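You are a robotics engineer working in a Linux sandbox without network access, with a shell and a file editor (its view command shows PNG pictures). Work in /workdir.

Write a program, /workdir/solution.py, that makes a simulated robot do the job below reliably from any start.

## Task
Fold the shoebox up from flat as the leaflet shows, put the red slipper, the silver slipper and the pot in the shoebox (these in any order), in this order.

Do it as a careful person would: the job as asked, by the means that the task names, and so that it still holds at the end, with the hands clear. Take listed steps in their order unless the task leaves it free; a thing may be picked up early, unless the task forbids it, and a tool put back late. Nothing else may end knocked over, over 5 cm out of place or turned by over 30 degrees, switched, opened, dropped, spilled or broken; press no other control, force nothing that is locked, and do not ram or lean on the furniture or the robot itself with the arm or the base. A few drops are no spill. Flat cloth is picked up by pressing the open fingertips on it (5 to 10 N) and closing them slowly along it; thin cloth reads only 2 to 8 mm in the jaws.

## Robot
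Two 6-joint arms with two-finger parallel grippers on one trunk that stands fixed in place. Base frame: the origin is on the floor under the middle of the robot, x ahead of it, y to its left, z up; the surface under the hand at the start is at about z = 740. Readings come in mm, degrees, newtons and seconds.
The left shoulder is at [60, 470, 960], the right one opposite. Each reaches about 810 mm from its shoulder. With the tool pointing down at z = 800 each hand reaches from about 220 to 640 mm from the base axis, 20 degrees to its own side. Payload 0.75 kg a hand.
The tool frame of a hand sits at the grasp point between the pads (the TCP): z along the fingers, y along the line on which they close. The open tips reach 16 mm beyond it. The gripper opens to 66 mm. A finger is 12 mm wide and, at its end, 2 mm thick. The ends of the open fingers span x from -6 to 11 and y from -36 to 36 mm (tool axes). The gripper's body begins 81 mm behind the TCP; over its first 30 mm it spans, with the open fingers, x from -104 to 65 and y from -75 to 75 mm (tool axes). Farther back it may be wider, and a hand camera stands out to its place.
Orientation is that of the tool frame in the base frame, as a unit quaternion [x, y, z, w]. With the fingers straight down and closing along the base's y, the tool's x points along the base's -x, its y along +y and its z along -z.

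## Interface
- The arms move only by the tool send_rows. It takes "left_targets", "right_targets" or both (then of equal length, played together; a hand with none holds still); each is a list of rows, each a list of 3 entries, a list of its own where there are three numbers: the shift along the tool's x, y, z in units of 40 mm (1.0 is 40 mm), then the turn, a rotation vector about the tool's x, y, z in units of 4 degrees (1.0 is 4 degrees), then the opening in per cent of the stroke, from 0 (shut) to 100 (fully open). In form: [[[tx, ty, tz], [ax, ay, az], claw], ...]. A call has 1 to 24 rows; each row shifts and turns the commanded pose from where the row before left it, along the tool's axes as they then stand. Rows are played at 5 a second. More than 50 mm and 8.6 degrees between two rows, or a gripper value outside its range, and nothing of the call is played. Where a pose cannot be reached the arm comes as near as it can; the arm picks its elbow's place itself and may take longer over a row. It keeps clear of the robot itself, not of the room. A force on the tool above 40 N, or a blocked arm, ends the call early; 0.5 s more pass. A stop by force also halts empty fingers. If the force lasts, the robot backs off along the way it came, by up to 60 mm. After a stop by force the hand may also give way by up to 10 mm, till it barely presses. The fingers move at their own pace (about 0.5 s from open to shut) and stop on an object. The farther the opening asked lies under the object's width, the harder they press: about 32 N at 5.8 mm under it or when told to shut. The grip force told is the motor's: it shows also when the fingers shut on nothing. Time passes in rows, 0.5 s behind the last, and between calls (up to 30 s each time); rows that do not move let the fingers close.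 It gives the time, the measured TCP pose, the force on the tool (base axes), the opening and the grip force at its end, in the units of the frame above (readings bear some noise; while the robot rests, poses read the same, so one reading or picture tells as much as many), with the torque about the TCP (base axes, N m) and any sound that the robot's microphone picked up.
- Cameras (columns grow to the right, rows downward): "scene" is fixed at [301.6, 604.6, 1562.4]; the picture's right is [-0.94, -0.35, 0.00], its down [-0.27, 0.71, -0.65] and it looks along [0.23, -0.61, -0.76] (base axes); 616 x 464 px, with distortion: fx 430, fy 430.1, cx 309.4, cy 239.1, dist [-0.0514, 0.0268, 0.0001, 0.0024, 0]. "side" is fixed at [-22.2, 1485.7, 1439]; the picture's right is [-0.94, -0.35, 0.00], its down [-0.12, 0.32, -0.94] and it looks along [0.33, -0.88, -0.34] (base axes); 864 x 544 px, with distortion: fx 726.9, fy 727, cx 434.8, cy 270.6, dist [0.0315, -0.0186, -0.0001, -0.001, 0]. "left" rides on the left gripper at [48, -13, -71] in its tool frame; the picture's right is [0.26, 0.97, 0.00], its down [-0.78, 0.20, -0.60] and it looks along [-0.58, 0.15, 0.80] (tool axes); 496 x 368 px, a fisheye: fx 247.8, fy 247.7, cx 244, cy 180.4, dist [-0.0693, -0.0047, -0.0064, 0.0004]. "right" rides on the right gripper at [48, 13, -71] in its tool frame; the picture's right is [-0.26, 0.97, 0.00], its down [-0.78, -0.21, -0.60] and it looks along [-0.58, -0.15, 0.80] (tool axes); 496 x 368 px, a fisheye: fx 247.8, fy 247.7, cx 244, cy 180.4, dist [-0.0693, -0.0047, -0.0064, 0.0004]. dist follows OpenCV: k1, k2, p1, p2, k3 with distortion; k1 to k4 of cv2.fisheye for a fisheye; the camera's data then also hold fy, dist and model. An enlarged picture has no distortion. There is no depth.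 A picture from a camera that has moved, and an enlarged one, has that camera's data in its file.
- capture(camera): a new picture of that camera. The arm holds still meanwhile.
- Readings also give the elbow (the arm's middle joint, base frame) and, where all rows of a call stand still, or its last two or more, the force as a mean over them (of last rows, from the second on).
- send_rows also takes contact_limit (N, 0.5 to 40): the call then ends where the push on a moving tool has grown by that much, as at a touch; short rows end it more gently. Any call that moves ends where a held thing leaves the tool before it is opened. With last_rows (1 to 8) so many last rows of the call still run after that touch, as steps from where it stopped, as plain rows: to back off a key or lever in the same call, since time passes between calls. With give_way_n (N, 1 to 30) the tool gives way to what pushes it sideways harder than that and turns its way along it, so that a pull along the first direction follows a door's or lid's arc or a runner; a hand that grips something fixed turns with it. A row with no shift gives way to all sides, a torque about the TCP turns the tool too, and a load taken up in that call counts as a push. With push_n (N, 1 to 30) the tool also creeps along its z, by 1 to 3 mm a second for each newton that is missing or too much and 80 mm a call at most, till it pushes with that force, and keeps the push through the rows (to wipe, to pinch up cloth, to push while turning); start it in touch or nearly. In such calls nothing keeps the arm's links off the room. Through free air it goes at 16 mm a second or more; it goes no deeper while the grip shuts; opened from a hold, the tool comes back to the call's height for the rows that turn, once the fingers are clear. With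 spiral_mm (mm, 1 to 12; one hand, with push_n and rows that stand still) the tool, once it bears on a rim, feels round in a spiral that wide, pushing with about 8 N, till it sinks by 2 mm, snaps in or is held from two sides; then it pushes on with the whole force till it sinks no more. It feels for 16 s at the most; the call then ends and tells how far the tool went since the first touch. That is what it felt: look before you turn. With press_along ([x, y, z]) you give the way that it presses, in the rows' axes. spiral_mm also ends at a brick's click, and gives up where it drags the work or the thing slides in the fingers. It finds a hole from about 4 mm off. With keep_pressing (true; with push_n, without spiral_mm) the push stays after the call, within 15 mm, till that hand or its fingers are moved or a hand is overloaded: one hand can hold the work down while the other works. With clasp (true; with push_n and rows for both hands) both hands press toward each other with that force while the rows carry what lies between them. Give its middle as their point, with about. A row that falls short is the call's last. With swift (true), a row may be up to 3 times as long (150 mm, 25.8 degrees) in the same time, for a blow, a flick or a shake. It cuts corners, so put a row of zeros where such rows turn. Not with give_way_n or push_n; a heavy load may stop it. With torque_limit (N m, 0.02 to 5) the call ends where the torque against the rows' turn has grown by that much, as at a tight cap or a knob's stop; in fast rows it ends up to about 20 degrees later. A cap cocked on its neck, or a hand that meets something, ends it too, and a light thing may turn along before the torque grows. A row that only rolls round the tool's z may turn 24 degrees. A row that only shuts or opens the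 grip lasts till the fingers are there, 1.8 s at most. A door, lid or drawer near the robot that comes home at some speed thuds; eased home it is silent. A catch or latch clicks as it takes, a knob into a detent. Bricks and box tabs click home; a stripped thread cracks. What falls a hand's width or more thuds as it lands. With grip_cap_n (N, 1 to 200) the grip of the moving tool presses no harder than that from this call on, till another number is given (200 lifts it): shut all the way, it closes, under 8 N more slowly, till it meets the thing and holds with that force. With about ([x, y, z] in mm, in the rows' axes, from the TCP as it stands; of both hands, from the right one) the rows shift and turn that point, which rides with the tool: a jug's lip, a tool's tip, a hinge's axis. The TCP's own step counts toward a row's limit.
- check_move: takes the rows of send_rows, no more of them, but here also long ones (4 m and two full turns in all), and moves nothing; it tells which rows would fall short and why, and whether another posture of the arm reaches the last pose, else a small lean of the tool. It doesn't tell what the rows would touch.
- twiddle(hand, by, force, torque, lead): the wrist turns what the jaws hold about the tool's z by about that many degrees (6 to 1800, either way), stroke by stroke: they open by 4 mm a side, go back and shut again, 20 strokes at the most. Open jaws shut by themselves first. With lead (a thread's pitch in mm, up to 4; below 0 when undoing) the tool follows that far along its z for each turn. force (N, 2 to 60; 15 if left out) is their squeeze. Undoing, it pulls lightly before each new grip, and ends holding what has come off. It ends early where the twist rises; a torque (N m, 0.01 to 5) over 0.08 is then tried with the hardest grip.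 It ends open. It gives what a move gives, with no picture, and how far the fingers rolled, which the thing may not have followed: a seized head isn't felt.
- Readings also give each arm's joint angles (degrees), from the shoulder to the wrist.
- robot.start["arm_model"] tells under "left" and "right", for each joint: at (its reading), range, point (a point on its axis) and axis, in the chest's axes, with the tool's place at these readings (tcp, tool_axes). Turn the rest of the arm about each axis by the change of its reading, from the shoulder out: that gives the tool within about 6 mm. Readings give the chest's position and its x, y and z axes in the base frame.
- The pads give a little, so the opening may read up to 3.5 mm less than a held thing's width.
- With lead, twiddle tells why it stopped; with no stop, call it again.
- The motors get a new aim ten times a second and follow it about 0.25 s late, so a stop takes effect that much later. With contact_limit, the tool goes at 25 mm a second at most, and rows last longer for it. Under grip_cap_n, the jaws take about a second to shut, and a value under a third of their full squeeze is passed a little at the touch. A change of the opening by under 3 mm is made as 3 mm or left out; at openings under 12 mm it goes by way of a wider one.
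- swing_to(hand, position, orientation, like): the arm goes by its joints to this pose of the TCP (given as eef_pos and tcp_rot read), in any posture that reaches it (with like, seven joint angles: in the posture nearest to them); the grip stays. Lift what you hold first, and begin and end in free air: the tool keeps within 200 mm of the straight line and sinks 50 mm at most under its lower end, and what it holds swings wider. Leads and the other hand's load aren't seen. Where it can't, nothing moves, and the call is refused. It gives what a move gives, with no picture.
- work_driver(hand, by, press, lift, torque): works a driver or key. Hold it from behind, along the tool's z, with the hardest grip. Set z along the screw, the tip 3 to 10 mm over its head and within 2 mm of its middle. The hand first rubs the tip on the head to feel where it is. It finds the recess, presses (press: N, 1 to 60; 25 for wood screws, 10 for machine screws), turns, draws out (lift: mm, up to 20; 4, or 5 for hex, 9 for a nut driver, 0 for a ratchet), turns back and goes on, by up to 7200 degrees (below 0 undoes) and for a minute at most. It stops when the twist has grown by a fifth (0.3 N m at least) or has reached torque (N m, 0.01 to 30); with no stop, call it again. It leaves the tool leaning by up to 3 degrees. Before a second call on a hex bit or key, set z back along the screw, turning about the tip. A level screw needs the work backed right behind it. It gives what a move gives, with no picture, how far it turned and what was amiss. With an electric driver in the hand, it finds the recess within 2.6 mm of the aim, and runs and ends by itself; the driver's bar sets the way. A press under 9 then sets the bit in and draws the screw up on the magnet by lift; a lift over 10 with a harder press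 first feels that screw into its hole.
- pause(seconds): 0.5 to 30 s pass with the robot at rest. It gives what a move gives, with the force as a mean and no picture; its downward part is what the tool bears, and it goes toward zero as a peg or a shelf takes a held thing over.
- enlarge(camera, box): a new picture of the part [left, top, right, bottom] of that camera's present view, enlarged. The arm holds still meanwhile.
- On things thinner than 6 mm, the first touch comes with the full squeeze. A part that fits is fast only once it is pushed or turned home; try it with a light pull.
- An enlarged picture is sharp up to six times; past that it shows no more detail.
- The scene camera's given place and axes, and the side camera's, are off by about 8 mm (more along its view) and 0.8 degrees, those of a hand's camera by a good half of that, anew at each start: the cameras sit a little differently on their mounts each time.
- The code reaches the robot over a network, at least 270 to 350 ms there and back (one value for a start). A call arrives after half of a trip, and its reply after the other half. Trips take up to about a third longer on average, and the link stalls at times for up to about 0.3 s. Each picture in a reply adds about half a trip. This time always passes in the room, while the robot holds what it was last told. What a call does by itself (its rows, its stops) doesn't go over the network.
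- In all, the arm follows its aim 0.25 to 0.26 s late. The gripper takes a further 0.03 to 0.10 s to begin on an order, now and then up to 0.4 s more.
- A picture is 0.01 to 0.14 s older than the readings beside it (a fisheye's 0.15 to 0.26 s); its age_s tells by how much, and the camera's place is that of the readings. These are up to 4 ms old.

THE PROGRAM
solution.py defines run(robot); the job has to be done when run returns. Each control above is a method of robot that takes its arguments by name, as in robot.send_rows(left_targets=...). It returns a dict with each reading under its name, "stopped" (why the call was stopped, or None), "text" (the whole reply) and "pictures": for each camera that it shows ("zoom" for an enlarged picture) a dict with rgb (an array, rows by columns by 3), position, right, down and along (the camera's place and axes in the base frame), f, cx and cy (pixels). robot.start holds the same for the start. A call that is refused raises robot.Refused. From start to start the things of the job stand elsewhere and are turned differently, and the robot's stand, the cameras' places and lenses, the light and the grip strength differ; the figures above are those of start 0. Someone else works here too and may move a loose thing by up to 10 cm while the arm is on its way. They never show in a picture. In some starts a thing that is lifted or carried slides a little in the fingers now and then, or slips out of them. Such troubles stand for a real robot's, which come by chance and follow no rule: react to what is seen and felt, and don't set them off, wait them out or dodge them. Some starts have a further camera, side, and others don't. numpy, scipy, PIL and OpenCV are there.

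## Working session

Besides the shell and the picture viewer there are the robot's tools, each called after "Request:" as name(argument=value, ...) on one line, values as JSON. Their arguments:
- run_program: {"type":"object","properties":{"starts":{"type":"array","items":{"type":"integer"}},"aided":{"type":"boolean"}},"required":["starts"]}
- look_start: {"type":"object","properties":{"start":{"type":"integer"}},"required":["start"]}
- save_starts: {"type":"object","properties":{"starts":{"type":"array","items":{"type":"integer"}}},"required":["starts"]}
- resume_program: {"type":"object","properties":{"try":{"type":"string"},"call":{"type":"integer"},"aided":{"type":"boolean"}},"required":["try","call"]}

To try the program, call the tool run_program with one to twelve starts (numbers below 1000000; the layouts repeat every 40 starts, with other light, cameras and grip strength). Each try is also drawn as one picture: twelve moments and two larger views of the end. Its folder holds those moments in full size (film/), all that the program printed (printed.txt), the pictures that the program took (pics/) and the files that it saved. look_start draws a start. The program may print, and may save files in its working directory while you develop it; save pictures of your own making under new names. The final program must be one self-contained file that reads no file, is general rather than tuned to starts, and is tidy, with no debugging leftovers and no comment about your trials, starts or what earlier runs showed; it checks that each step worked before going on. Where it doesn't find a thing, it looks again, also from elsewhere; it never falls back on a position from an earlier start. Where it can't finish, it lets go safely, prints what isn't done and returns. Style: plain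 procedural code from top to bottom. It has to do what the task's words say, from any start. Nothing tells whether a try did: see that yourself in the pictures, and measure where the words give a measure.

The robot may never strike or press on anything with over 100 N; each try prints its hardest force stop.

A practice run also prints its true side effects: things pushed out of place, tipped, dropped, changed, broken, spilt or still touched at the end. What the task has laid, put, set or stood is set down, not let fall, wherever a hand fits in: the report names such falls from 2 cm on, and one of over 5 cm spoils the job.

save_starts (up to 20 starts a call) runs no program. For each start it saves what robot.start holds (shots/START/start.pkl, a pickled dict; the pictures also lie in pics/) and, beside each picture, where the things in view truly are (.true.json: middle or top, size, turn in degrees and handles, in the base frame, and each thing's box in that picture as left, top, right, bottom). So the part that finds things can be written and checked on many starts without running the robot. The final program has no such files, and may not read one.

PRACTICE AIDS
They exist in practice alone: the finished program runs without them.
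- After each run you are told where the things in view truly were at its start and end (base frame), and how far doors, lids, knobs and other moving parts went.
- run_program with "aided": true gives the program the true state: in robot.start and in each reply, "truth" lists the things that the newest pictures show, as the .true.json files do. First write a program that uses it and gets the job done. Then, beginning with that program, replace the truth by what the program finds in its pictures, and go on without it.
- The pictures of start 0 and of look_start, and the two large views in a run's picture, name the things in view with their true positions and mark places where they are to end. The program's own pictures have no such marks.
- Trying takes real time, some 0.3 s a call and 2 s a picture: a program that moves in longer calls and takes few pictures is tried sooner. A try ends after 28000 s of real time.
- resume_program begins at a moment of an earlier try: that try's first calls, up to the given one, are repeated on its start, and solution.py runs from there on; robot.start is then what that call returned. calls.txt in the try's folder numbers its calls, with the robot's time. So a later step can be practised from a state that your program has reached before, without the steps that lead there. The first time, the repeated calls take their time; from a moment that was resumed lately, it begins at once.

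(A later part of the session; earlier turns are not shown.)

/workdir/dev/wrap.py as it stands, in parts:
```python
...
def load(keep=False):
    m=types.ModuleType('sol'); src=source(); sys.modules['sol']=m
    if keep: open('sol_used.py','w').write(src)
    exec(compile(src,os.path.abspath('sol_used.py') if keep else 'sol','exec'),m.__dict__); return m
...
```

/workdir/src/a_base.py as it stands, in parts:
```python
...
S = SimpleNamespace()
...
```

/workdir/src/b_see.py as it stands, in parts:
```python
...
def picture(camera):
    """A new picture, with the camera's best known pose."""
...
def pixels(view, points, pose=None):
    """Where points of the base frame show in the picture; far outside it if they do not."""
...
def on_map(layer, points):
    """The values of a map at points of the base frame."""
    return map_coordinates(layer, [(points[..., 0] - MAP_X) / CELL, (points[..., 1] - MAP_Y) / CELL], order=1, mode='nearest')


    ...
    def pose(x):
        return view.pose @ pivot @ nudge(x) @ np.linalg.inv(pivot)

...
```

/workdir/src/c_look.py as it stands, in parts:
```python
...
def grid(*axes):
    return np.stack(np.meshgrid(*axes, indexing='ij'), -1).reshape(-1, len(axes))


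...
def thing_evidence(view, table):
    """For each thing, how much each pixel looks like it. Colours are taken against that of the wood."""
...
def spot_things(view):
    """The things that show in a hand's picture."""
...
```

```bash
cd /workdir; cat src/g_run.py; head -c 6000 runs/054_start88/log.txt; ls runs/054_start88/pics | head -20; cat dev/wrap.py
```

```text
# ---------------------------------------------------------------- the job

def attempt(action, *arguments, tries=5):
    """Do an action. Where it halts, let go, take the hands away and begin it anew."""
    for _ in range(tries):
        try:
            return action(*arguments)
        except Halted as halt:
            reason = str(halt)
            S.caution += 8 * ('out of reach' in reason)
            for hand in sorted(HANDS, key=lambda hand: S.arm[hand].force[2] < -10):
                let_go(hand, 30 * (S.arm[hand].force[2] > -10))
            for hand in HANDS:
                park(hand)
            S.box_seen = False
    raise Stuck(reason)


def see_box(step):
    """Look at the box with the hand that does this step, the other one out of the way."""
    hand = best_option(step).hand
    park(OTHER[hand])
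    look_at_box(hand)


def place_box(steps):
    """See to it that the box lies where the first of the steps can be done."""
    for _ in range(4):
        if not S.box_seen:
            see_box(steps[0])
        if suits(steps[0], S.place):
            return
        drag_box(best_place(steps, S.place))
        S.box_seen = False
    raise Halted(f'the shoebox does not come within reach for {steps[0].name}')


def is_done(step):
    return all(low <= S.folds[name] <= high for name, (low, high) in step.bounds.items())


def do_step(steps):
    """Do the first of the steps while the other hand holds the box down, and look whether it has worked."""
    step = steps[0]
    if not S.box_seen:
        see_box(step)
        clear_table(steps)
    place_box(steps)
    way_to = best_option(step)
    hand, holder = way_to.hand, OTHER[way_to.hand]
    if S.arm[hand].force.any():
        park(hand)
    press_on({holder: way_to.pin}, PIN_FORCE)
    look_at_box(hand)
    if step_count(S.arm[holder].goal, on_table(S.place) @ way_to.pin, 20, 10) > 1:
        raise Halted('the shoebox has moved')
    for _ in range(2):
        if not is_done(step):
            S.doubt = step.part
            step.act(hand, step.across)
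            S.folds.update(step.result)
            look_at_box(hand)
    if not is_done(step):
        raise Halted(f'{step.name} does not stay folded')


def pack(step, name, slot):
    """Put a thing in the box, which is brought within reach first while it is still empty."""
    see_box(step)
    if all(inside_walls(thing.centre) < 0 for thing in S.things.values()):
        survey([step])
        place_box([step])
    put_in(name, *slot)


def things_outside(step, names):
    """Those of the things that a fresh look does not show in the box."""
    see_box(step)
    outside = list(names)
    for name in names:
        with suppress(Stuck):
            if shows_in_box(name):
                outside.remove(name)
    return outside


def run(robot):
    begin(robot)
    folded, outside, troubles = False, THINGS, []
    try:
        views = attempt(calibrate)
        map_table(views)
        mask_fingers(views)
        glimpses = [spot_things(view) for view in views]
        for name in THINGS:
            attempt(find_thing, name, glimpses)

        steps = all_steps()
        clear_table(steps)
        for k in range(len(steps) - 1):
            attempt(do_step, steps[k:])
        folded = True

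        slots = packing_slots()
        outside = list(slots)
        for _ in range(2):
            for name in outside:
                try:
                    attempt(pack, steps[-1], name, slots[name], tries=8)
                except Stuck as trouble:
                    troubles.append(str(trouble))
            outside = attempt(things_outside, steps[-1], slots)
            if not outside:
                break
    except Stuck as trouble:
        troubles.append(str(trouble))

    for hand in HANDS:
        park(hand)
    if outside:
        to_do = ([] if folded else ['folding the shoebox']) + [f'putting the {name} in it' for name in outside]
        print(f'Not done: {", ".join(to_do)}.', *(f'{trouble.capitalize()}.' for trouble in troubles))
#1 3s begin:749 swin [434_-37_26.8]  
#2 4s begin:749 swin   
> calibrate  @2 [434 -37 26.8] 
#3 4s find_blank:617 capt   
#4 7s find_blank:620 swin [434_-37_26.7]  
#5 7s find_blank:621 capt   
#6 9s find_blank:622 swin [434_-37_26.8]  
#7 11s find_blank:620 swin   
#8 11s find_blank:621 capt   
#9 14s find_blank:622 swin   
#10 17s calibrate:674 swin [434_-37_26.7]  
#11 17s calibrate:675 capt   
#12 20s calibrate:674 swin   
#13 20s calibrate:675 capt   
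#14 22s calibrate:674 swin   
#15 22s calibrate:675 capt   
#16 25s calibrate:674 swin   
#17 25s calibrate:675 capt   
#18 28s calibrate:674 swin   
#19 28s calibrate:675 capt   
#20 31s calibrate:674 swin   
#21 31s calibrate:675 capt   
#22 34s calibrate:674 swin   
#23 34s calibrate:675 capt   
#24 37s calibrate:674 swin   
#25 37s calibrate:675 capt   
#26 40s calibrate:681 swin [434_-37_26.8]  
#27 43s calibrate:674 swin [434_-37_26.7]  
#28 43s calibrate:675 capt   
#29 45s calibrate:674 swin   
#30 45s calibrate:675 capt   
#31 49s calibrate:674 swin   
#32 49s calibrate:675 capt   
#33 51s calibrate:674 swin   
#34 51s calibrate:675 capt   
#35 56s calibrate:674 swin   
#36 56s calibrate:675 capt   
#37 59s calibrate:674 swin   
#38 59s calibrate:675 capt   
#39 62s calibrate:674 swin   
#40 62s calibrate:675 capt   
#41 65s calibrate:674 swin   
#42 65s calibrate:675 capt   
#43 68s calibrate:681 swin [434_-37_26.8]  
< calibrate @43 ->  est [432.5 -39.2  26.4] [434 -37 26.8] 
#44 100s look_down:869 swin   
#45 101s look_down:870 swin [434_-37_26.7]  
#46 101s look_down:871 capt   
  found red slipper [363.  321.7] 102 s=1.08 inbox [ 98.2 354.1] err [ 1.4 -1.3] 0
#47 105s look_down:869 swin [434_-37_26.8]  
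#48 108s look_down:870 swin [434_-37_26.7]  
#49 108s look_down:871 capt   
#50 112s look_down:870 swin   
#51 112s look_down:871 capt   
#52 117s look_down:870 swin [434_-37_26.8]  
#53 117s look_down:871 capt   
  found silver slipper [ 514.3 -213.8] 29 s=0.71 inbox [  -4.4 -192.8] err [ 72.8 118.7] -83
#54 121s look_down:870 swin [434_-37_26.7]  
#55 121s look_down:871 capt   
#56 125s look_down:870 swin   
#57 125s look_down:871 capt   
#58 130s look_down:870 swin   
#59 130s look_down:871 capt   
#60 135s look_down:870 swin [434_-37_26.8]  
#61 135s look_down:871 capt   
#62 139s look_down:870 swin [434_-37_26.7]  
#63 139s look_down:871 capt   
#64 144s look_down:870 swin [434_-37_26.8]  
#65 144s look_down:871 capt   
#66 148s look_down:870 swin [434_-37_26.7]  
#67 148s look_down:871 capt   
#68 152s look_down:870 swin   
#69 152s look_down:871 capt   
#70 156s look_down:870 swin [434_-37_26.8]  
#71 156s look_down:871 capt   
#72 161s look_down:870 swin [434_-37_26.7]  
#73 161s look_down:871 capt   
#74 165s look_down:870 swin   
#75 165s look_down:871 capt   
#76 170s look_down:870 swin   
#77 170s look_down:871 capt   
#78 175s look_down:870 swin [434_-37_26.8]  
#79 175s look_down:871 capt   
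#80 180s look_down:870 swin [434_-37_26.7]  
#81 180s look_down:871 capt   
#82 185s look_down:870 swin   
#83 185s look_down:871 capt   
#84 189s look_down:870 swin   
#85 189s look_down:871 capt   
#86 194s look_down:870 swin [434_-37_26.8]  
#87 194s look_down:871 capt   
#88 198s look_down:870 swin [434_-37_26.7]  
#89 198s look_down:871 capt   
#90 203s look_down:870 swin   
#91 203s look_down:871 capt   
#92 208s look_down:869 swin [434_-37_26.8]  
#93 210s look_down:870 swin [434_-37_26.7]  
#94 210s look_down:871 capt   
#95 215s look_down:870 swin [434_-37_26.6]  
#96 215s look_down:871 capt   
#97 219s look_down:869 swin [434_-37_26.8]  
#98 221s look_down:870 swin [434_-37_26.7]  
#99 221s look_down:871 capt   
#100 226s look_down:869 swin [434_-37_26.8]  
#101 228s look_down:870 swin [434_-37_26.7]  
#102 228s look_down:871 capt   
#103 231s look_down:870 swin   
#104 231s look_down:871 capt   
#105 236s look_down:870 swin   
#106 236s look_down:871 capt   
#107 240s look_down:870 swin   
#108 240s look_down:871 capt   
#109 244s look_down:870 swin   
#110 244s look_down:871 capt   
#111 248s look_down:870 swin   
#112 248s look_down:871 capt   
#113 253s look_down:870 swin [434_-37_26.9]  
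#114 253s look_down:871 capt   
#115 258s look_down:870 swin [434_-37_26.8]  
#116 258s look_down:871 capt   
#117 262s look_down:870 swin   
#118 262s look_down:871 capt   
#119 267s look_down:870 swin [434_-37_26.9]  
#120 267s look_down:871 capt   
#121 272s look_down:870 swin   
#122 272s look_down:871 capt   
#123 276s look_down:870 swin   
#124 276s look_down:871 capt   
#125 281s run:1627 swin [434_-37_26.8]  
PRINT Not done: folding the shoebox, putting the red slipper in it, putting the silver slipper in it, putting the pot in it. The pot is not to be seen.
000_left.json
000_left.png
000_right.json
000_right.png
000_scene.json
000_scene.png
000_side.json
000_side.png
003_scene.json
003_scene.png
005_left.json
005_left.png
009_right.json
009_right.png
013_left.json
013_left.png
015_left.json
015_left.png
018_left.json
018_left.png
import sys,os,pickle,types,glob,time,inspect,traceback,copy
import numpy as np
np.set_printoptions(precision=1,suppress=True,linewidth=250)
def source(): return ''.join(open(f).read() for f in sorted(glob.glob('/workdir/src/[a-z]_*.py')))
def load(keep=False):
    m=types.ModuleType('sol'); src=source(); sys.modules['sol']=m
    if keep: open('sol_used.py','w').write(src)
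    exec(compile(src,os.path.abspath('sol_used.py') if keep else 'sol','exec'),m.__dict__); return m
LOG=None
def log(*a): print(*a,file=LOG,flush=True)
def short(t): return ''.join(w[0] for w in t['name'][8:].split()).upper()
ORDER=('FW','BW','LFE','LBE','RFE','RBE','LOW','LWT','LIW','ROW','RWT','RIW')
def true_place(T):
    b=T['shoebox']; a0=np.radians((b['yaw']+180)%180-90); H={short(t):t for t in T.values() if 'pivot' in t}
    M={'FW':(-76,0),'BW':(76,0),'LOW':(0,105.7),'ROW':(0,-105.7)}
    p=np.array([(0,0)]+[M[k] for k in M if k in H],float); q=np.array([b['centre'][:2]]+[H[k]['pivot'][:2] for k in M if k in H],float)
    pc,qc=p.mean(0),q.mean(0); a=np.angle((((q-qc)@[1,1j])*np.conj((p-pc)@[1,1j])).sum()+8000*np.exp(1j*a0)); c=qc@[1,1j]-np.exp(1j*a)*(pc@[1,1j])
    return np.array([c.real,c.imag,np.degrees(a)])
class Spy:
    def __init__(s,robot,m,n=0):
        s.r=robot; s.m=m; s.n=n; s.start=robot.start; s.Refused=robot.Refused; s.T={}; s.last=''; s.place=None; s.t=0; s.shots=[]; s.eat(robot.start)
    def eat(s,r):
        T={t['name']:t for t in r.get('truth',[])}; s.T.update(T); s.t=r.get('time',s.t)
        if 'shoebox' in T: s.place=true_place(T)
    def folds(s): return {short(t):t['now'] for t in s.T.values() if 'now' in t}
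    def state(s):
        if s.place is None: return ''
        F=s.folds(); return f"[{s.place[0]:.0f} {s.place[1]:.0f} {s.place[2]:.1f}] "+' '.join(f"{k}={F[k]:.0f}" for k in ORDER if k in F and abs(F[k])>.6)
    def __getattr__(s,name):
        def f(**k):
            fr=[x for x in traceback.extract_stack() if x.filename.endswith('sol_used.py')]
            who=[x for x in fr if x.name not in ('send','play','move_both','move','swing','picture','travel','park','<listcomp>','holding','rise')]
            tag=f'{who[-1].name}:{who[-1].lineno}' if who else ''
            try: r=getattr(s.r,name)(**k)
            except s.Refused as e: s.n+=1; log(f'#{s.n} {tag} {name} REFUSED',str(e)[:200]); raise
            s.n+=1; s.eat(r); S=s.m.S; out=''
            if name=='capture':
                s.shots.append(dict(n=s.n,tag=tag,camera=k['camera'],T=copy.deepcopy(s.T),place=s.place,folds=s.folds(),S=snap(S),pic=r['pictures'][k['camera']]))
                pickle.dump(s.shots.pop(),open(f'shot_{s.n:04d}.pkl','wb'))
            if 'time' in r:
                old=S.reply; S.reply=r
                for h in ('left','right'):
                    if h+'_targets' in k:
                        e=s.m.here(h)[:3,3]-S.arm[h].goal[:3,3]; out+=f" {h[0].upper()}{e.round(0)} F{np.array(r[h+'_force']).round(0)} o{r[h+'_opening']:.1f}/{r[h+'_finger_force']:.0f}"
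                S.reply=old
            far=[l for l in r.get('text','').split('\n') if 'out of reach' in l or 'falls short' in l or 'fell short' in l]
            st=s.state(); new=' '.join(x for x in st.replace(' ','_',2).split() if x not in s.last.replace(' ','_',2).split()); s.last=st
            log(f"#{s.n} {s.t:.0f}s {tag} {name[:4] if name!='send_rows' else ''}{out}".replace('. ',' ').replace('.]',']'),new,('STOP '+r['stopped'][:100]) if r.get('stopped') else '',r.get('heard') or '',*far)
            return r
        return f
def snap(S): return pickle.dumps({k:v for k,v in vars(S).items() if k not in ('robot','reply','steps')}|{'reply':{k:v for k,v in S.reply.items() if k not in('pictures','truth','text')}})
def setup(robot,resume=None,stages=()):
    global LOG; LOG=open('log.txt','w'); m=load(True); spy=Spy(robot,m,resume[1] if resume else 0)
    if resume:
        vars(m.S).update(pickle.load(open(f'/workdir/runs/{resume[0]}/state_{resume[1]:04d}.pkl','rb'))); m.S.robot=spy
    def stage(name):
        g=getattr(m,name)
        def f(*a,**k):
            open(f'state_{spy.n:04d}.pkl','wb').write(snap(m.S)); log(f'> {name} {a[0][0].name if name=="do_step" else a[0] if name in ("carry","drag_box","put_in","set_aside") else ""} @{spy.n} {spy.state()}')
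            try: r=g(*a,**k)
            except m.Halted as e: log(f'< {name} @{spy.n} HALTED {str(e)[:100]}',spy.state()); raise
            log(f'< {name} @{spy.n} ->',r if isinstance(r,(bool,np.bool_,float,int,str,type(None))) else '',f'est {m.S.place}' if hasattr(m.S,'place') else '',spy.state()); open(f'state_{spy.n:04d}.pkl','wb').write(snap(m.S)); return r
        setattr(m,name,f)
    for n in stages: stage(n)
    m.print=lambda *a:(log('PRINT',*a),print(*a))
    return m,spy
NAMES={'FW':'front','BW':'back','LFE':'left front ear','LBE':'left back ear','RFE':'right front ear','RBE':'right back ear','LOW':'left outer','LWT':'left top','LIW':'left inner','ROW':'right outer','RWT':'right top','RIW':'right inner'}
def gauge(m,spy):
    m.S.G=m.on_table(m.S.place)@np.linalg.inv(m.on_table(spy.place))
def in_my_frame(m,place):
    T=m.S.G@m.on_table(place); return np.array([T[0,3],T[1,3],np.degrees(np.arctan2(T[1,0],T[0,0]))])
def true_thing(m,spy,name):
    t=spy.T[name]; p=in_my_frame(m,[*t['centre'][:2],t['yaw']+90]); return types.SimpleNamespace(centre=p[:2],turn=p[2],length=t['size'][1],width=t['size'][0])
```

View /workdir/runs/054_start88/film.png

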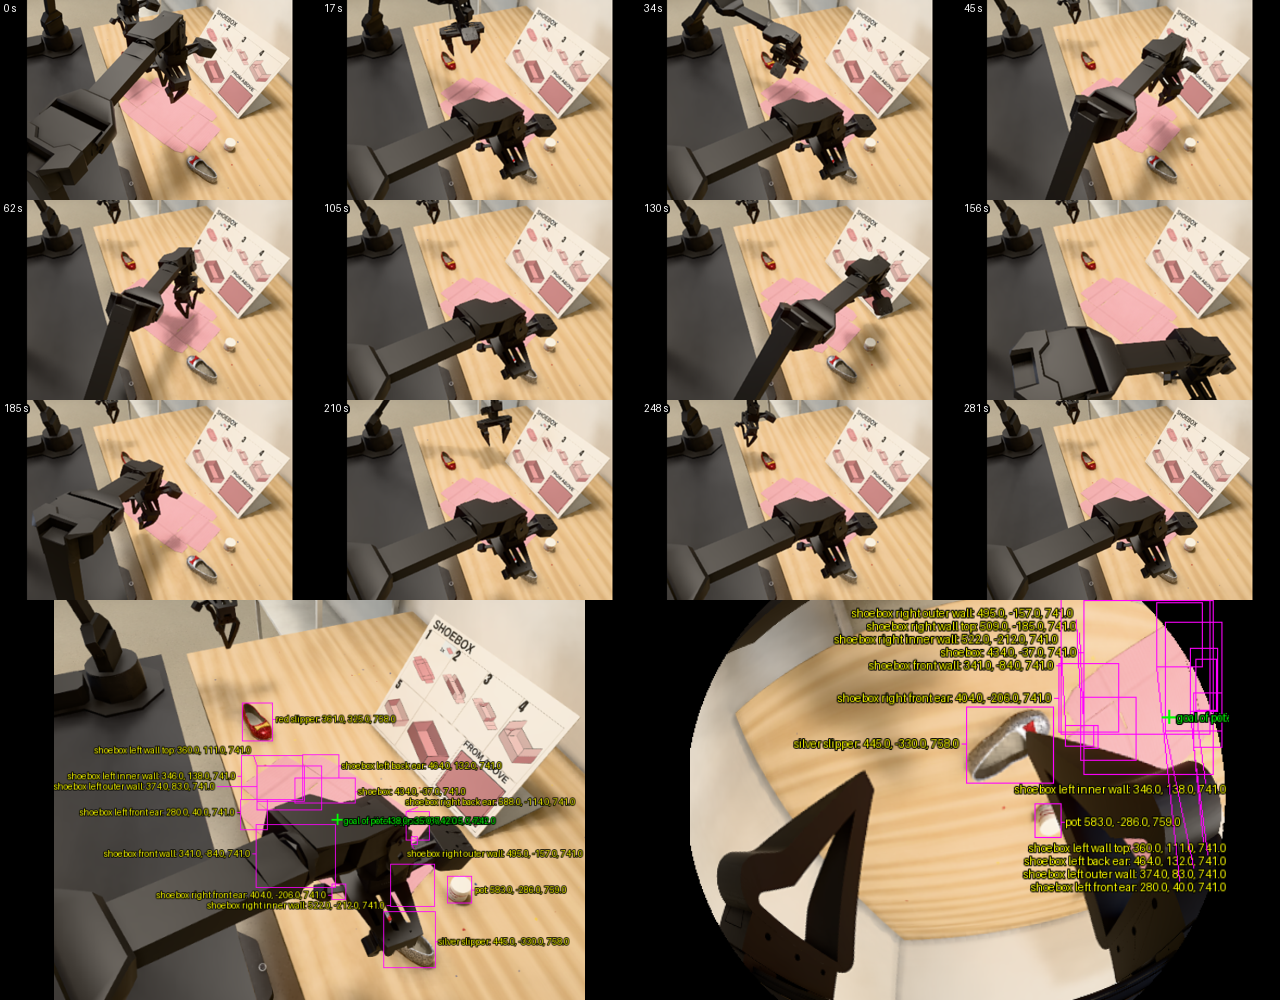

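```bash
cd /workdir; cat > /tmp/t3.py <<'EOF'
import sys,glob,pickle; sys.path.insert(0,'/workdir/dev'); import wrap, numpy as np, cv2
m=wrap.load(); S=m.S
class R:
    def capture(s,camera): return {'pictures':{camera:s.pic}}
d=sys.argv[1]; rows=[]
for n in sys.argv[2:]:
    s=pickle.load(open(f'{d}/shot_{int(n):04d}.pkl','rb'))
    last=pickle.load(open(sorted(glob.glob(d+'/shot_*.pkl'))[-1],'rb'))
    vars(S).update(pickle.loads(last['S'])); S.robot=R(); S.robot.pic=s['pic']
    v=m.picture(s['camera'])
    offsets = m.grid(*[np.arange(-330, 331, 6.0)] * 2)
    spots = v.pose[:2, 3] + offsets[np.hypot(*offsets.T) < 0.9 * (v.pose[2, 3] - m.TABLE)]
    spots = spots[(m.on_map(S.inside_table, spots) > 5) & (m.on_map(S.off_leaflet, spots) > 10)]
    table=np.c_[spots, np.full(len(spots), m.TABLE)]
    ev=m.thing_evidence(v,table)
    g=lambda a:np.repeat(np.uint8(np.clip(a,0,1)*255)[...,None],3,-1)
    rows.append(np.hstack([s['pic']['rgb'],g(v.magenta/0.5+0.4),g(ev['silver slipper']),g(ev['pot'])]))
    print(n,{k:(t.centre.round(),round(t.score,2)) for k,t in m.spot_things(v).items()})
    for name in ('pot',):
        c=np.array(s['T'][name]['centre'],float); c[2]=m.TABLE+39
        p=m.pixels(v,c[None])[0].astype(int)
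        if 0<p[0]<496 and 0<p[1]<368: print(' pot px',p,s['pic']['rgb'][p[1]-3:p[1]+4,p[0]-3:p[0]+4].mean((0,1)), v.magenta[p[1],p[0]])
cv2.imwrite('/tmp/ev.png',np.vstack(rows)[...,::-1])
EOF
python /tmp/t3.py runs/054_start88 49 53 55 57
```

```text
49 {}
 pot px [326 250] [254.5 254.3 254.5] 0.0005264282
53 {'silver slipper': (array([ 514., -214.]), np.float32(0.71)), 'pot': (array([ 580., -286.]), np.float32(0.73))}
 pot px [289 207] [254.3 254.2 251.5] -0.013086319
55 {}
 pot px [258  87] [254.6 254.4 254.7] 0.00034999847
57 {'silver slipper': (array([ 504., -211.]), np.float32(0.7)), 'pot': (array([ 581., -285.]), np.float32(0.84))}
 pot px [296 201] [254.2 254.3 254.3] 0.0027894974
```

View /tmp/ev.png

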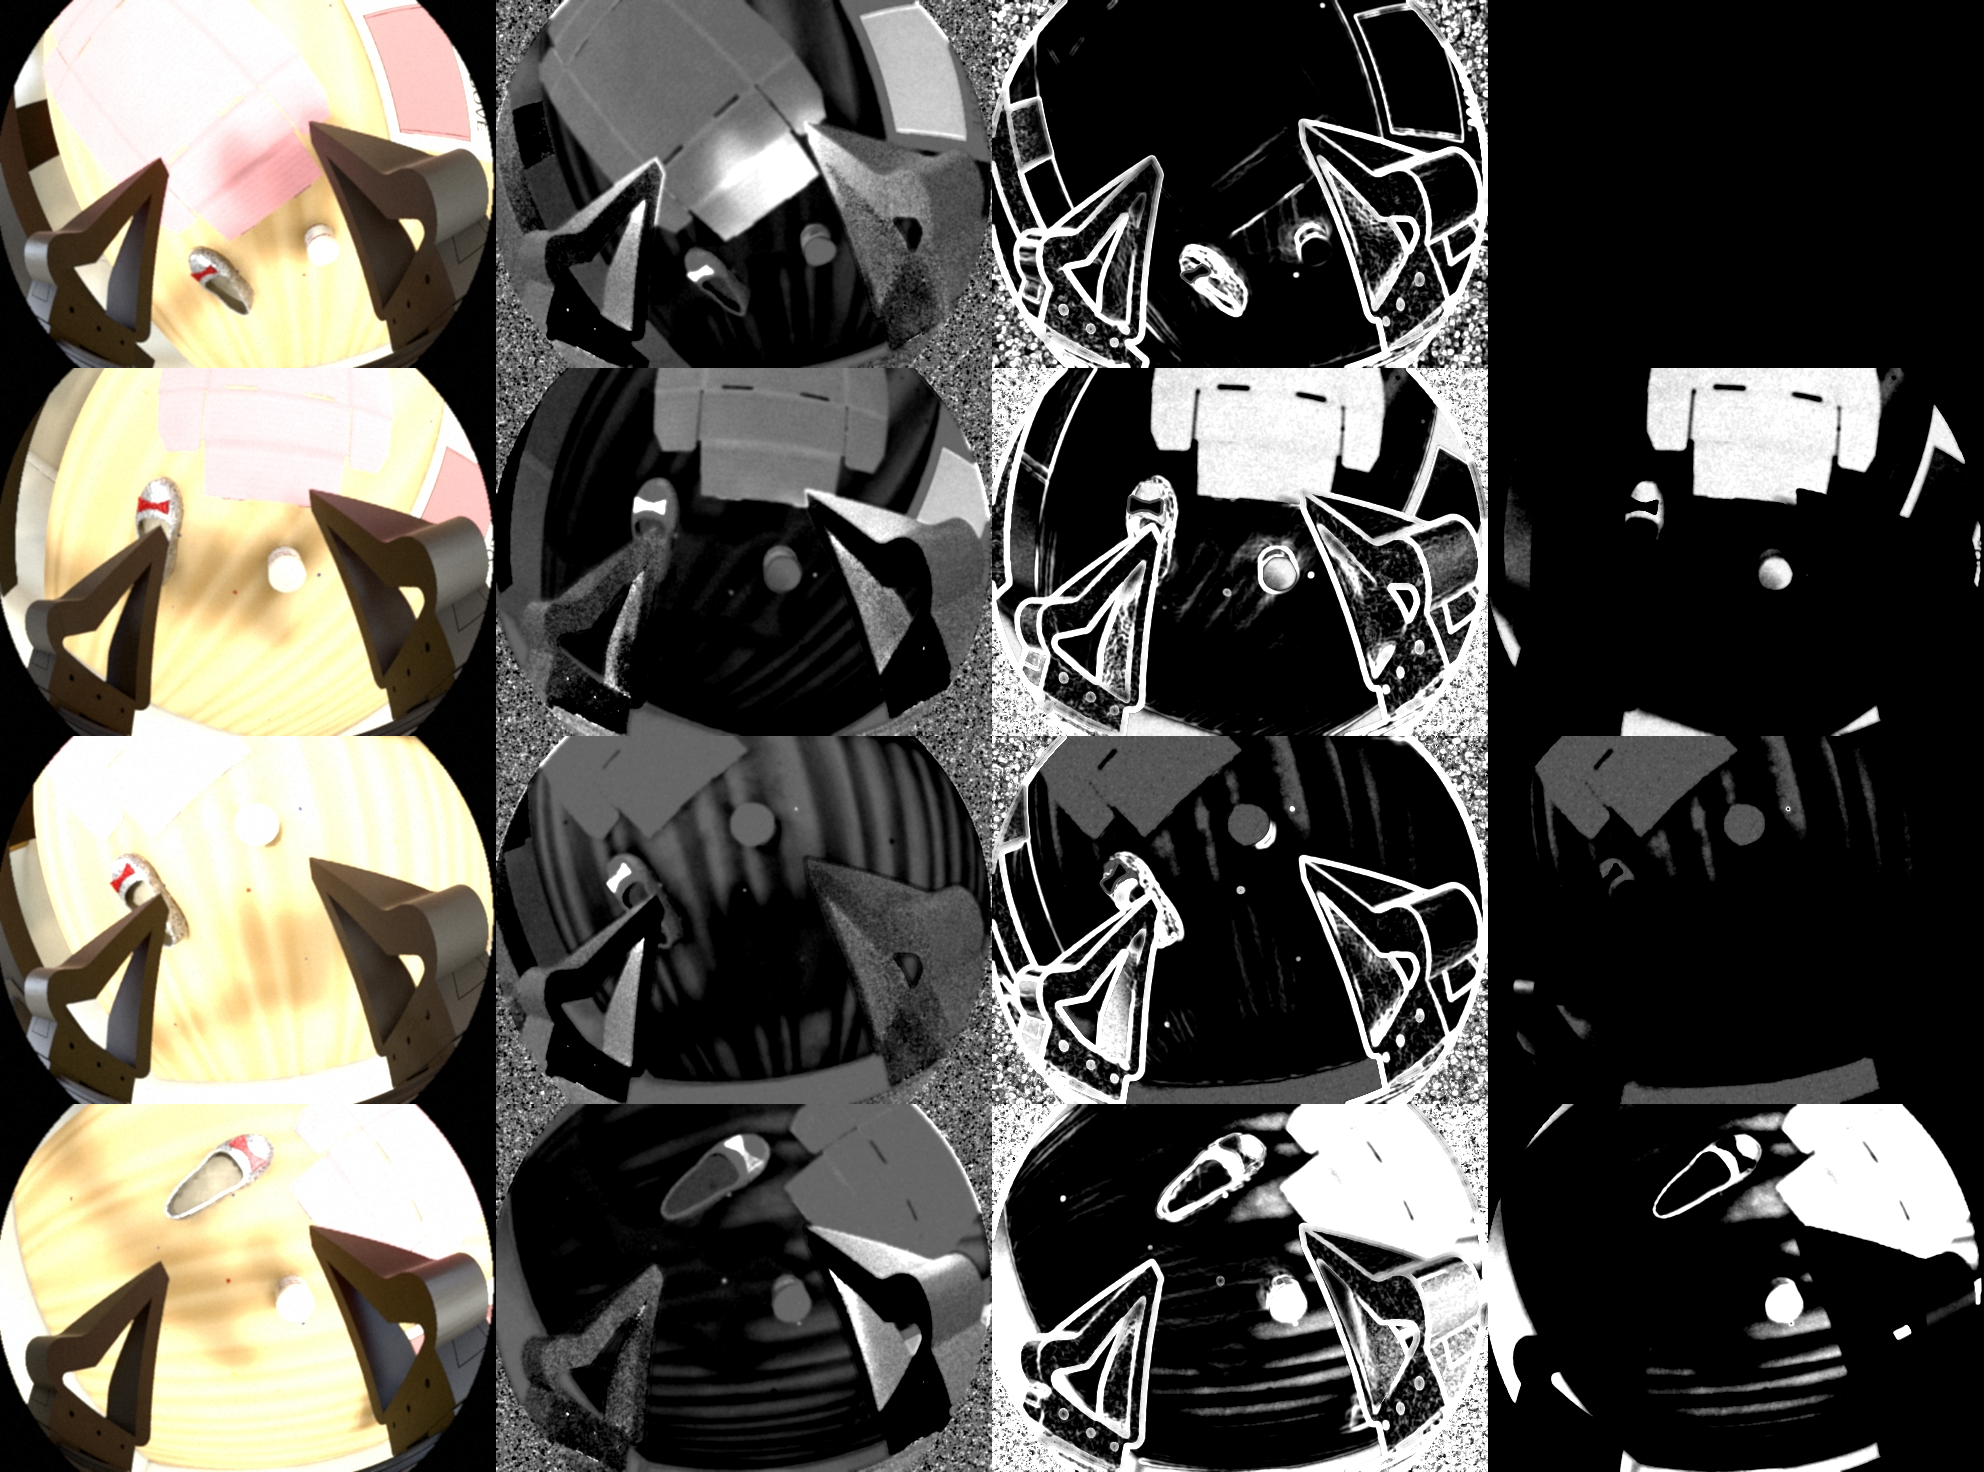

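```bash
cd /workdir; cat > /tmp/t4.py <<'EOF'
import sys,glob,pickle,os; import numpy as np, cv2
for d in sorted(glob.glob('/workdir/runs/0[45]*_start*')):
    fs=sorted(glob.glob(d+'/pics/*_left.png')+glob.glob(d+'/pics/*_right.png'))
    if len(fs)<10: continue
    out={}
    for h in ('left','right'):
        v=[]
        for f in fs:
            if h in f.split('/')[-1]:
                im=cv2.imread(f)[20:200,150:350]
                v.append(((im[...,1]>250).mean(),np.median(im[...,1])))
        v=np.array(v); out[h]=f"n{len(v)} satG med {np.median(v[:,0]):.2f} max {v[:,0].max():.2f} G med {np.median(v[:,1]):.0f} min {v[:,1].min():.0f} max {v[:,1].max():.0f}"
    print(d[-11:],out['left'],'|',out['right'])
EOF
python /tmp/t4.py; cat runs/054_start88/pics/018_left.json
```

```text
043_start13 n25 satG med 0.00 max 0.01 G med 174 min 129 max 191 | n42 satG med 0.00 max 0.04 G med 174 min 124 max 213
/043_start2 n34 satG med 0.00 max 0.02 G med 172 min 37 max 208 | n15 satG med 0.00 max 0.00 G med 159 min 96 max 176
043_start24 n25 satG med 0.00 max 0.00 G med 187 min 140 max 207 | n32 satG med 0.00 max 0.00 G med 158 min 100 max 198
/043_start8 n25 satG med 0.00 max 0.06 G med 193 min 128 max 211 | n33 satG med 0.00 max 0.06 G med 202 min 110 max 233
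/044_start2 n30 satG med 0.00 max 0.02 G med 193 min 138 max 210 | n34 satG med 0.00 max 0.03 G med 155 min 95 max 176
044_start41 n27 satG med 0.00 max 0.00 G med 170 min 122 max 189 | n31 satG med 0.00 max 0.04 G med 179 min 109 max 209
044_start43 n31 satG med 0.00 max 0.00 G med 164 min 128 max 191 | n33 satG med 0.00 max 0.03 G med 185 min 97 max 212
044_start44 n67 satG med 0.00 max 0.01 G med 172 min 112 max 223 | n40 satG med 0.00 max 0.00 G med 156 min 95 max 185
044_start46 n23 satG med 0.00 max 0.00 G med 166 min 135 max 182 | n51 satG med 0.00 max 0.00 G med 164 min 112 max 208
044_start57 n29 satG med 0.00 max 0.00 G med 176 min 158 max 196 | n30 satG med 0.00 max 0.00 G med 166 min 101 max 188
046_start46 n6 satG med 0.00 max 0.00 G med 162 min 139 max 174 | n6 satG med 0.00 max 0.00 G med 156 min 151 max 177
047_start46 n27 satG med 0.00 max 0.00 G med 158 min 115 max 182 | n31 satG med 0.00 max 0.00 G med 167 min 101 max 195
047_start47 n40 satG med 0.00 max 0.00 G med 186 min 116 max 220 | n40 satG med 0.00 max 0.00 G med 176 min 102 max 211
047_start49 n28 satG med 0.01 max 0.24 G med 206 min 143 max 234 | n30 satG med 0.00 max 0.04 G med 173 min 109 max 199
047_start51 n27 satG med 0.00 max 0.03 G med 169 min 115 max 210 | n30 satG med 0.00 max 0.04 G med 178 min 110 max 212
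047_start54 n28 satG med 0.00 max 0.00 G med 180 min 132 max 201 | n30 satG med 0.00 max 0.00 G med 174 min 106 max 195
047_start55 n42 satG med 0.00 max 0.01 G med 172 min 129 max 211 | n41 satG med 0.00 max 0.00 G med 162 min 103 max 190
047_start56 n12 satG med 0.00 max 0.19 G med 204 min 183 max 229 | n54 satG med 0.00 max 0.04 G med 162 min 115 max 231
047_start57 n29 satG med 0.00 max 0.00 G med 178 min 126 max 196 | n40 satG med 0.00 max 0.00 G med 159 min 97 max 196
047_start58 n26 satG med 0.00 max 0.00 G med 176 min 118 max 190 | n32 satG med 0.00 max 0.04 G med 176 min 117 max 208
047_start60 n34 satG med 0.00 max 0.01 G med 199 min 123 max 227 | n32 satG med 0.01 max 0.16 G med 209 min 146 max 228
048_start56 n27 satG med 0.00 max 0.24 G med 203 min 171 max 240 | n30 satG med 0.00 max 0.02 G med 190 min 115 max 216
048_start61 n29 satG med 0.00 max 0.00 G med 182 min 142 max 201 | n41 satG med 0.00 max 0.03 G med 185 min 114 max 214
048_start62 n36 satG med 0.00 max 0.00 G med 166 min 126 max 183 | n42 satG med 0.00 max 0.04 G med 173 min 99 max 207
048_start63 n27 satG med 0.00 max 0.00 G med 158 min 98 max 173 | n31 satG med 0.00 max 0.04 G med 179 min 113 max 202
048_start65 n29 satG med 0.00 max 0.00 G med 160 min 110 max 185 | n41 satG med 0.00 max 0.04 G med 160 min 92 max 195
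048_start66 n32 satG med 0.00 max 0.05 G med 190 min 140 max 219 | n35 satG med 0.00 max 0.10 G med 187 min 121 max 233
048_start67 n35 satG med 0.00 max 0.02 G med 142 min 112 max 169 | n29 satG med 0.00 max 0.00 G med 130 min 68 max 156
048_start68 n28 satG med 0.00 max 0.07 G med 192 min 120 max 214 | n30 satG med 0.00 max 0.02 G med 170 min 96 max 193
048_start70 n28 satG med 0.00 max 0.00 G med 180 min 134 max 207 | n30 satG med 0.00 max 0.02 G med 182 min 127 max 215
048_start71 n33 satG med 0.00 max 0.00 G med 174 min 128 max 197 | n35 satG med 0.00 max 0.02 G med 174 min 113 max 202
051_start72 n27 satG med 0.00 max 0.04 G med 186 min 133 max 212 | n31 satG med 0.00 max 0.04 G med 188 min 106 max 227
051_start73 n30 satG med 0.00 max 0.01 G med 186 min 132 max 203 | n41 satG med 0.00 max 0.04 G med 175 min 107 max 213
051_start74 n36 satG med 0.00 max 0.00 G med 174 min 136 max 203 | n33 satG med 0.00 max 0.00 G med 170 min 102 max 192
051_start75 n35 satG med 0.00 max 0.01 G med 192 min 126 max 222 | n32 satG med 0.00 max 0.00 G med 165 min 101 max 190
051_start76 n28 satG med 0.00 max 0.00 G med 156 min 101 max 183 | n29 satG med 0.00 max 0.02 G med 164 min 75 max 195
051_start77 n31 satG med 0.00 max 0.02 G med 179 min 141 max 209 | n29 satG med 0.00 max 0.05 G med 189 min 113 max 218
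051_start78 n32 satG med 0.00 max 0.01 G med 178 min 133 max 216 | n33 satG med 0.00 max 0.01 G med 174 min 107 max 199
051_start79 n27 satG med 0.00 max 0.21 G med 209 min 181 max 237 | n31 satG med 0.00 max 0.04 G med 187 min 132 max 218
051_start80 n30 satG med 0.00 max 0.00 G med 163 min 110 max 184 | n31 satG med 0.00 max 0.04 G med 156 min 88 max 209
051_start85 n31 satG med 0.00 max 0.06 G med 180 min 133 max 208 | n30 satG med 0.00 max 0.04 G med 164 min 99 max 209
052_start73 n28 satG med 0.00 max 0.01 G med 182 min 130 max 202 | n33 satG med 0.00 max 0.00 G med 174 min 97 max 205
052_start74 n29 satG med 0.00 max 0.00 G med 171 min 135 max 203 | n29 satG med 0.00 max 0.00 G med 170 min 100 max 195
052_start75 n31 satG med 0.00 max 0.01 G med 187 min 144 max 223 | n35 satG med 0.00 max 0.00 G med 164 min 95 max 191
052_start80 n30 satG med 0.00 max 0.00 G med 162 min 112 max 184 | n31 satG med 0.00 max 0.04 G med 155 min 84 max 210
054_start88 n25 satG med 0.00 max 0.00 G med 179 min 141 max 208 | n33 satG med 0.42 max 0.86 G med 248 min 160 max 255
054_start90 n37 satG med 0.00 max 0.00 G med 171 min 112 max 201 | n43 satG med 0.00 max 0.04 G med 180 min 100 max 212
054_start92 n41 satG med 0.00 max 0.01 G med 167 min 100 max 188 | n49 satG med 0.00 max 0.03 G med 161 min 90 max 198
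054_start93 n48 satG med 0.00 max 0.03 G med 188 min 142 max 217 | n48 satG med 0.00 max 0.06 G med 180 min 112 max 226
{"position": [385.3, 55.5, 1025.0], "right": [-0.9953, -0.0735, 0.0635], "down": [-0.0516, 0.9542, 0.2949], "along": [-0.0822, 0.2901, -0.9535], "f": 247.8, "cx": 244.0, "cy": 180.4, "fy": 247.7, "dist": [-0.0693, -0.0047, -0.0064, 0.0004], "model": "fisheye", "age_s": 0.223}
```

```bash
cd /workdir; cat > /tmp/t5.py <<'EOF'
import sys,glob,pickle,os; import numpy as np, cv2
d=sys.argv[1]; ims=[]
for f in sorted(glob.glob(d+'/shot_*.pkl')):
    s=pickle.load(open(f,'rb'))
    if s['camera']=='scene': continue
    im=cv2.resize(s['pic']['rgb'],(248,184),interpolation=cv2.INTER_AREA).copy()
    cv2.putText(im,f"{s['n']}{s['camera'][0]} m{s['pic']['rgb'].mean():.0f}",(2,12),0,0.45,(0,255,0),1)
    ims.append(im)
ims=ims[:int(sys.argv[2])] if len(sys.argv)>2 else ims
while len(ims)%8: ims.append(ims[0]*0)
cv2.imwrite('/tmp/sheet.png',np.vstack([np.hstack(ims[i:i+8]) for i in range(0,len(ims),8)])[...,::-1])
EOF
python /tmp/t5.py runs/054_start88
```

```text
(no output)
```

View /tmp/sheet.png

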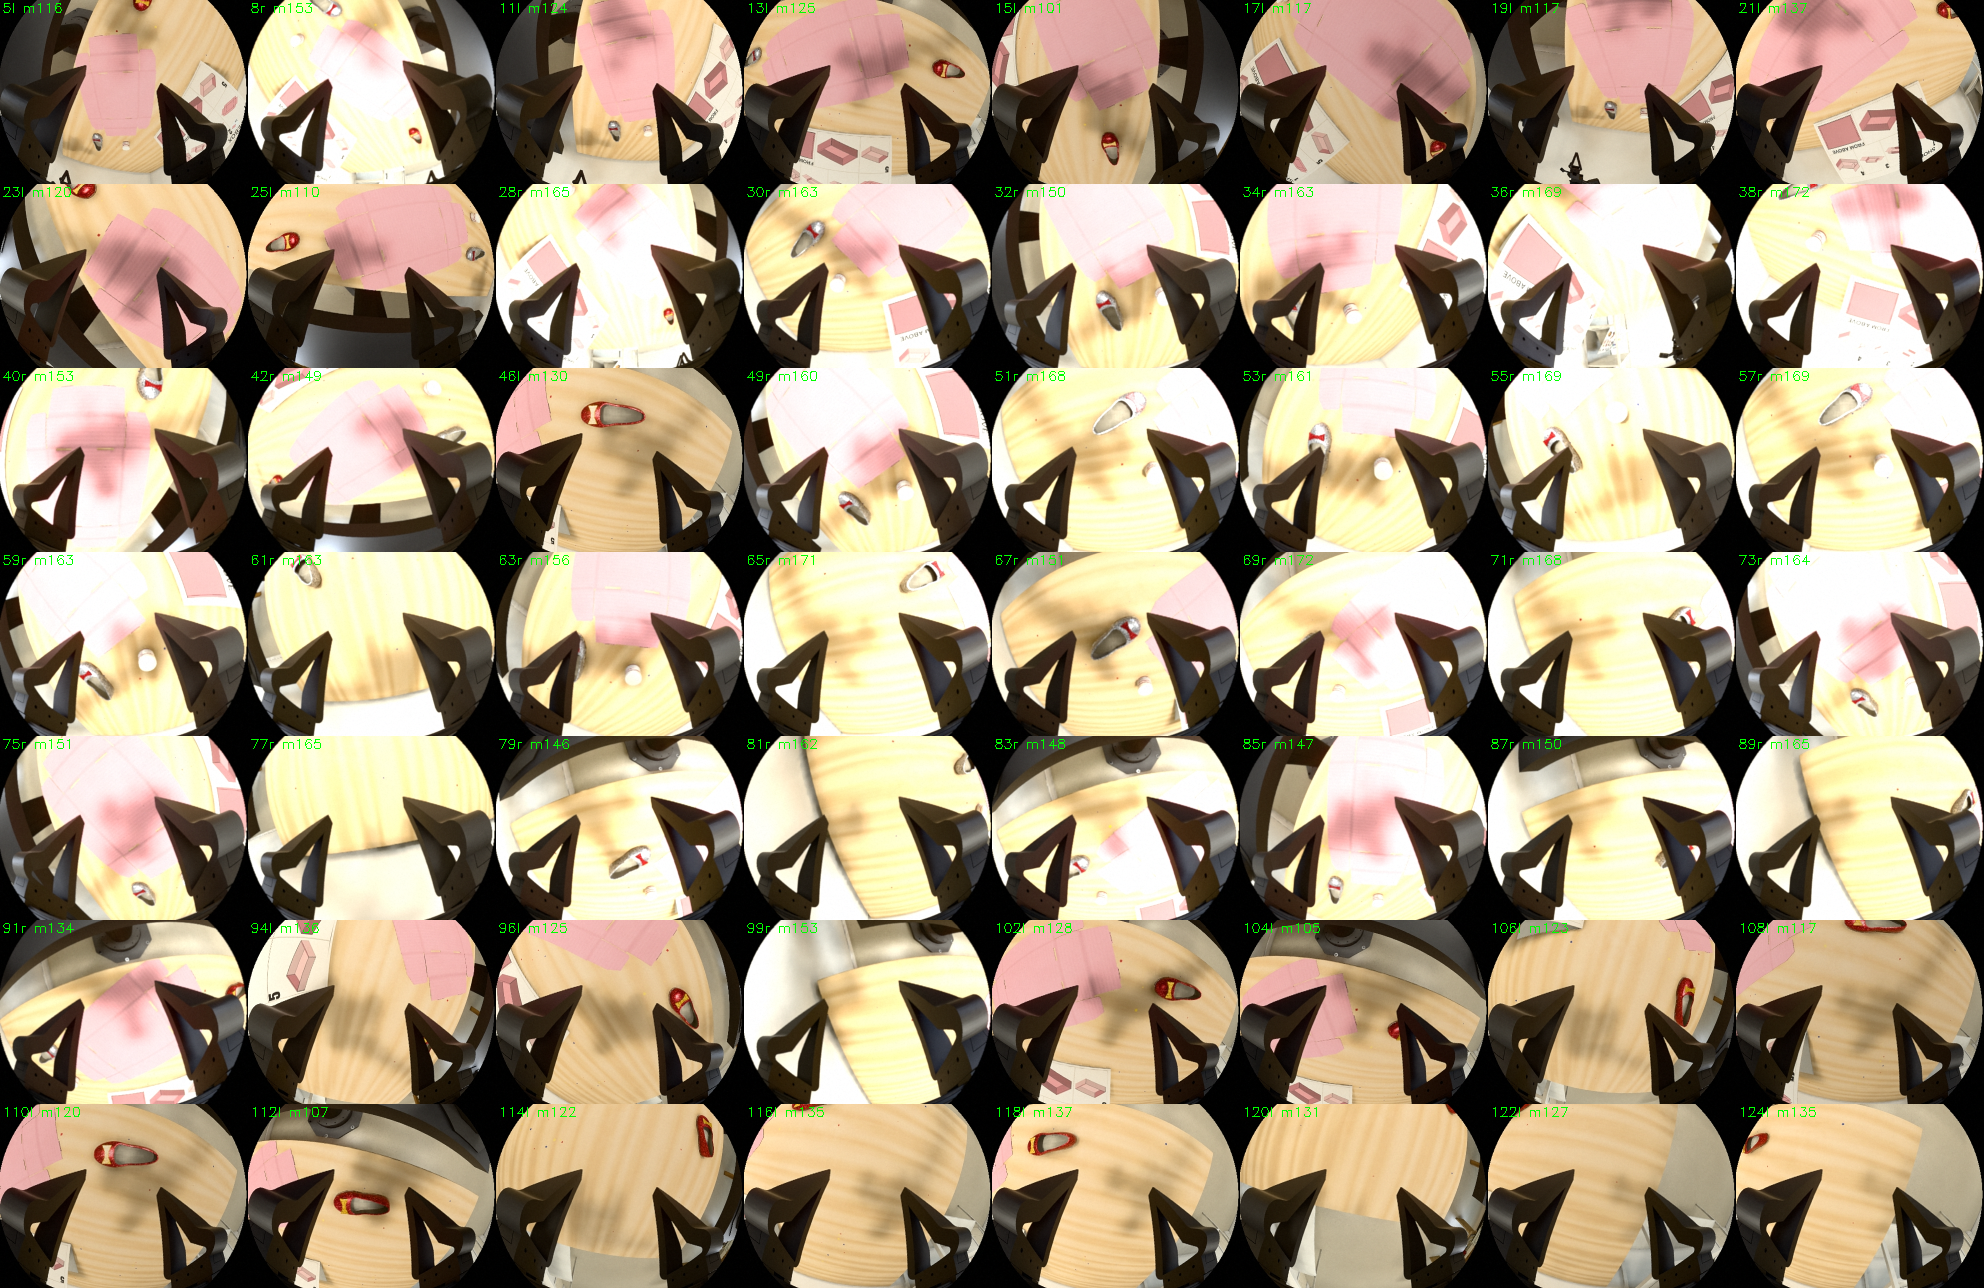

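```bash
cd /workdir; python - <<'EOF'
import cv2,numpy as np,glob
rows=[]
for d in ('054_start88','051_start79','048_start67','047_start60'):
    rows.append(np.hstack([cv2.resize(cv2.imread(f'runs/{d}/pics/000_{c}.png'),(372,276)) for c in ('left','right','scene')]))
cv2.imwrite('/tmp/a.png',np.vstack(rows))
EOF
ls shots | tr '\n' ' '; ls shots/8 shots/8/pics
```

```text
0 1 10 11 12 13 14 15 16 17 18 19 2 20 21 22 23 24 25 26 27 28 29 3 30 31 32 33 34 35 36 37 38 39 4 5 6 7 8 9 shots/8:
pics
start.pkl

shots/8/pics:
000_left.json
000_left.png
000_left.true.json
000_right.json
000_right.png
000_right.true.json
000_scene.json
000_scene.png
000_scene.true.json
000_side.json
000_side.png
000_side.true.json
```

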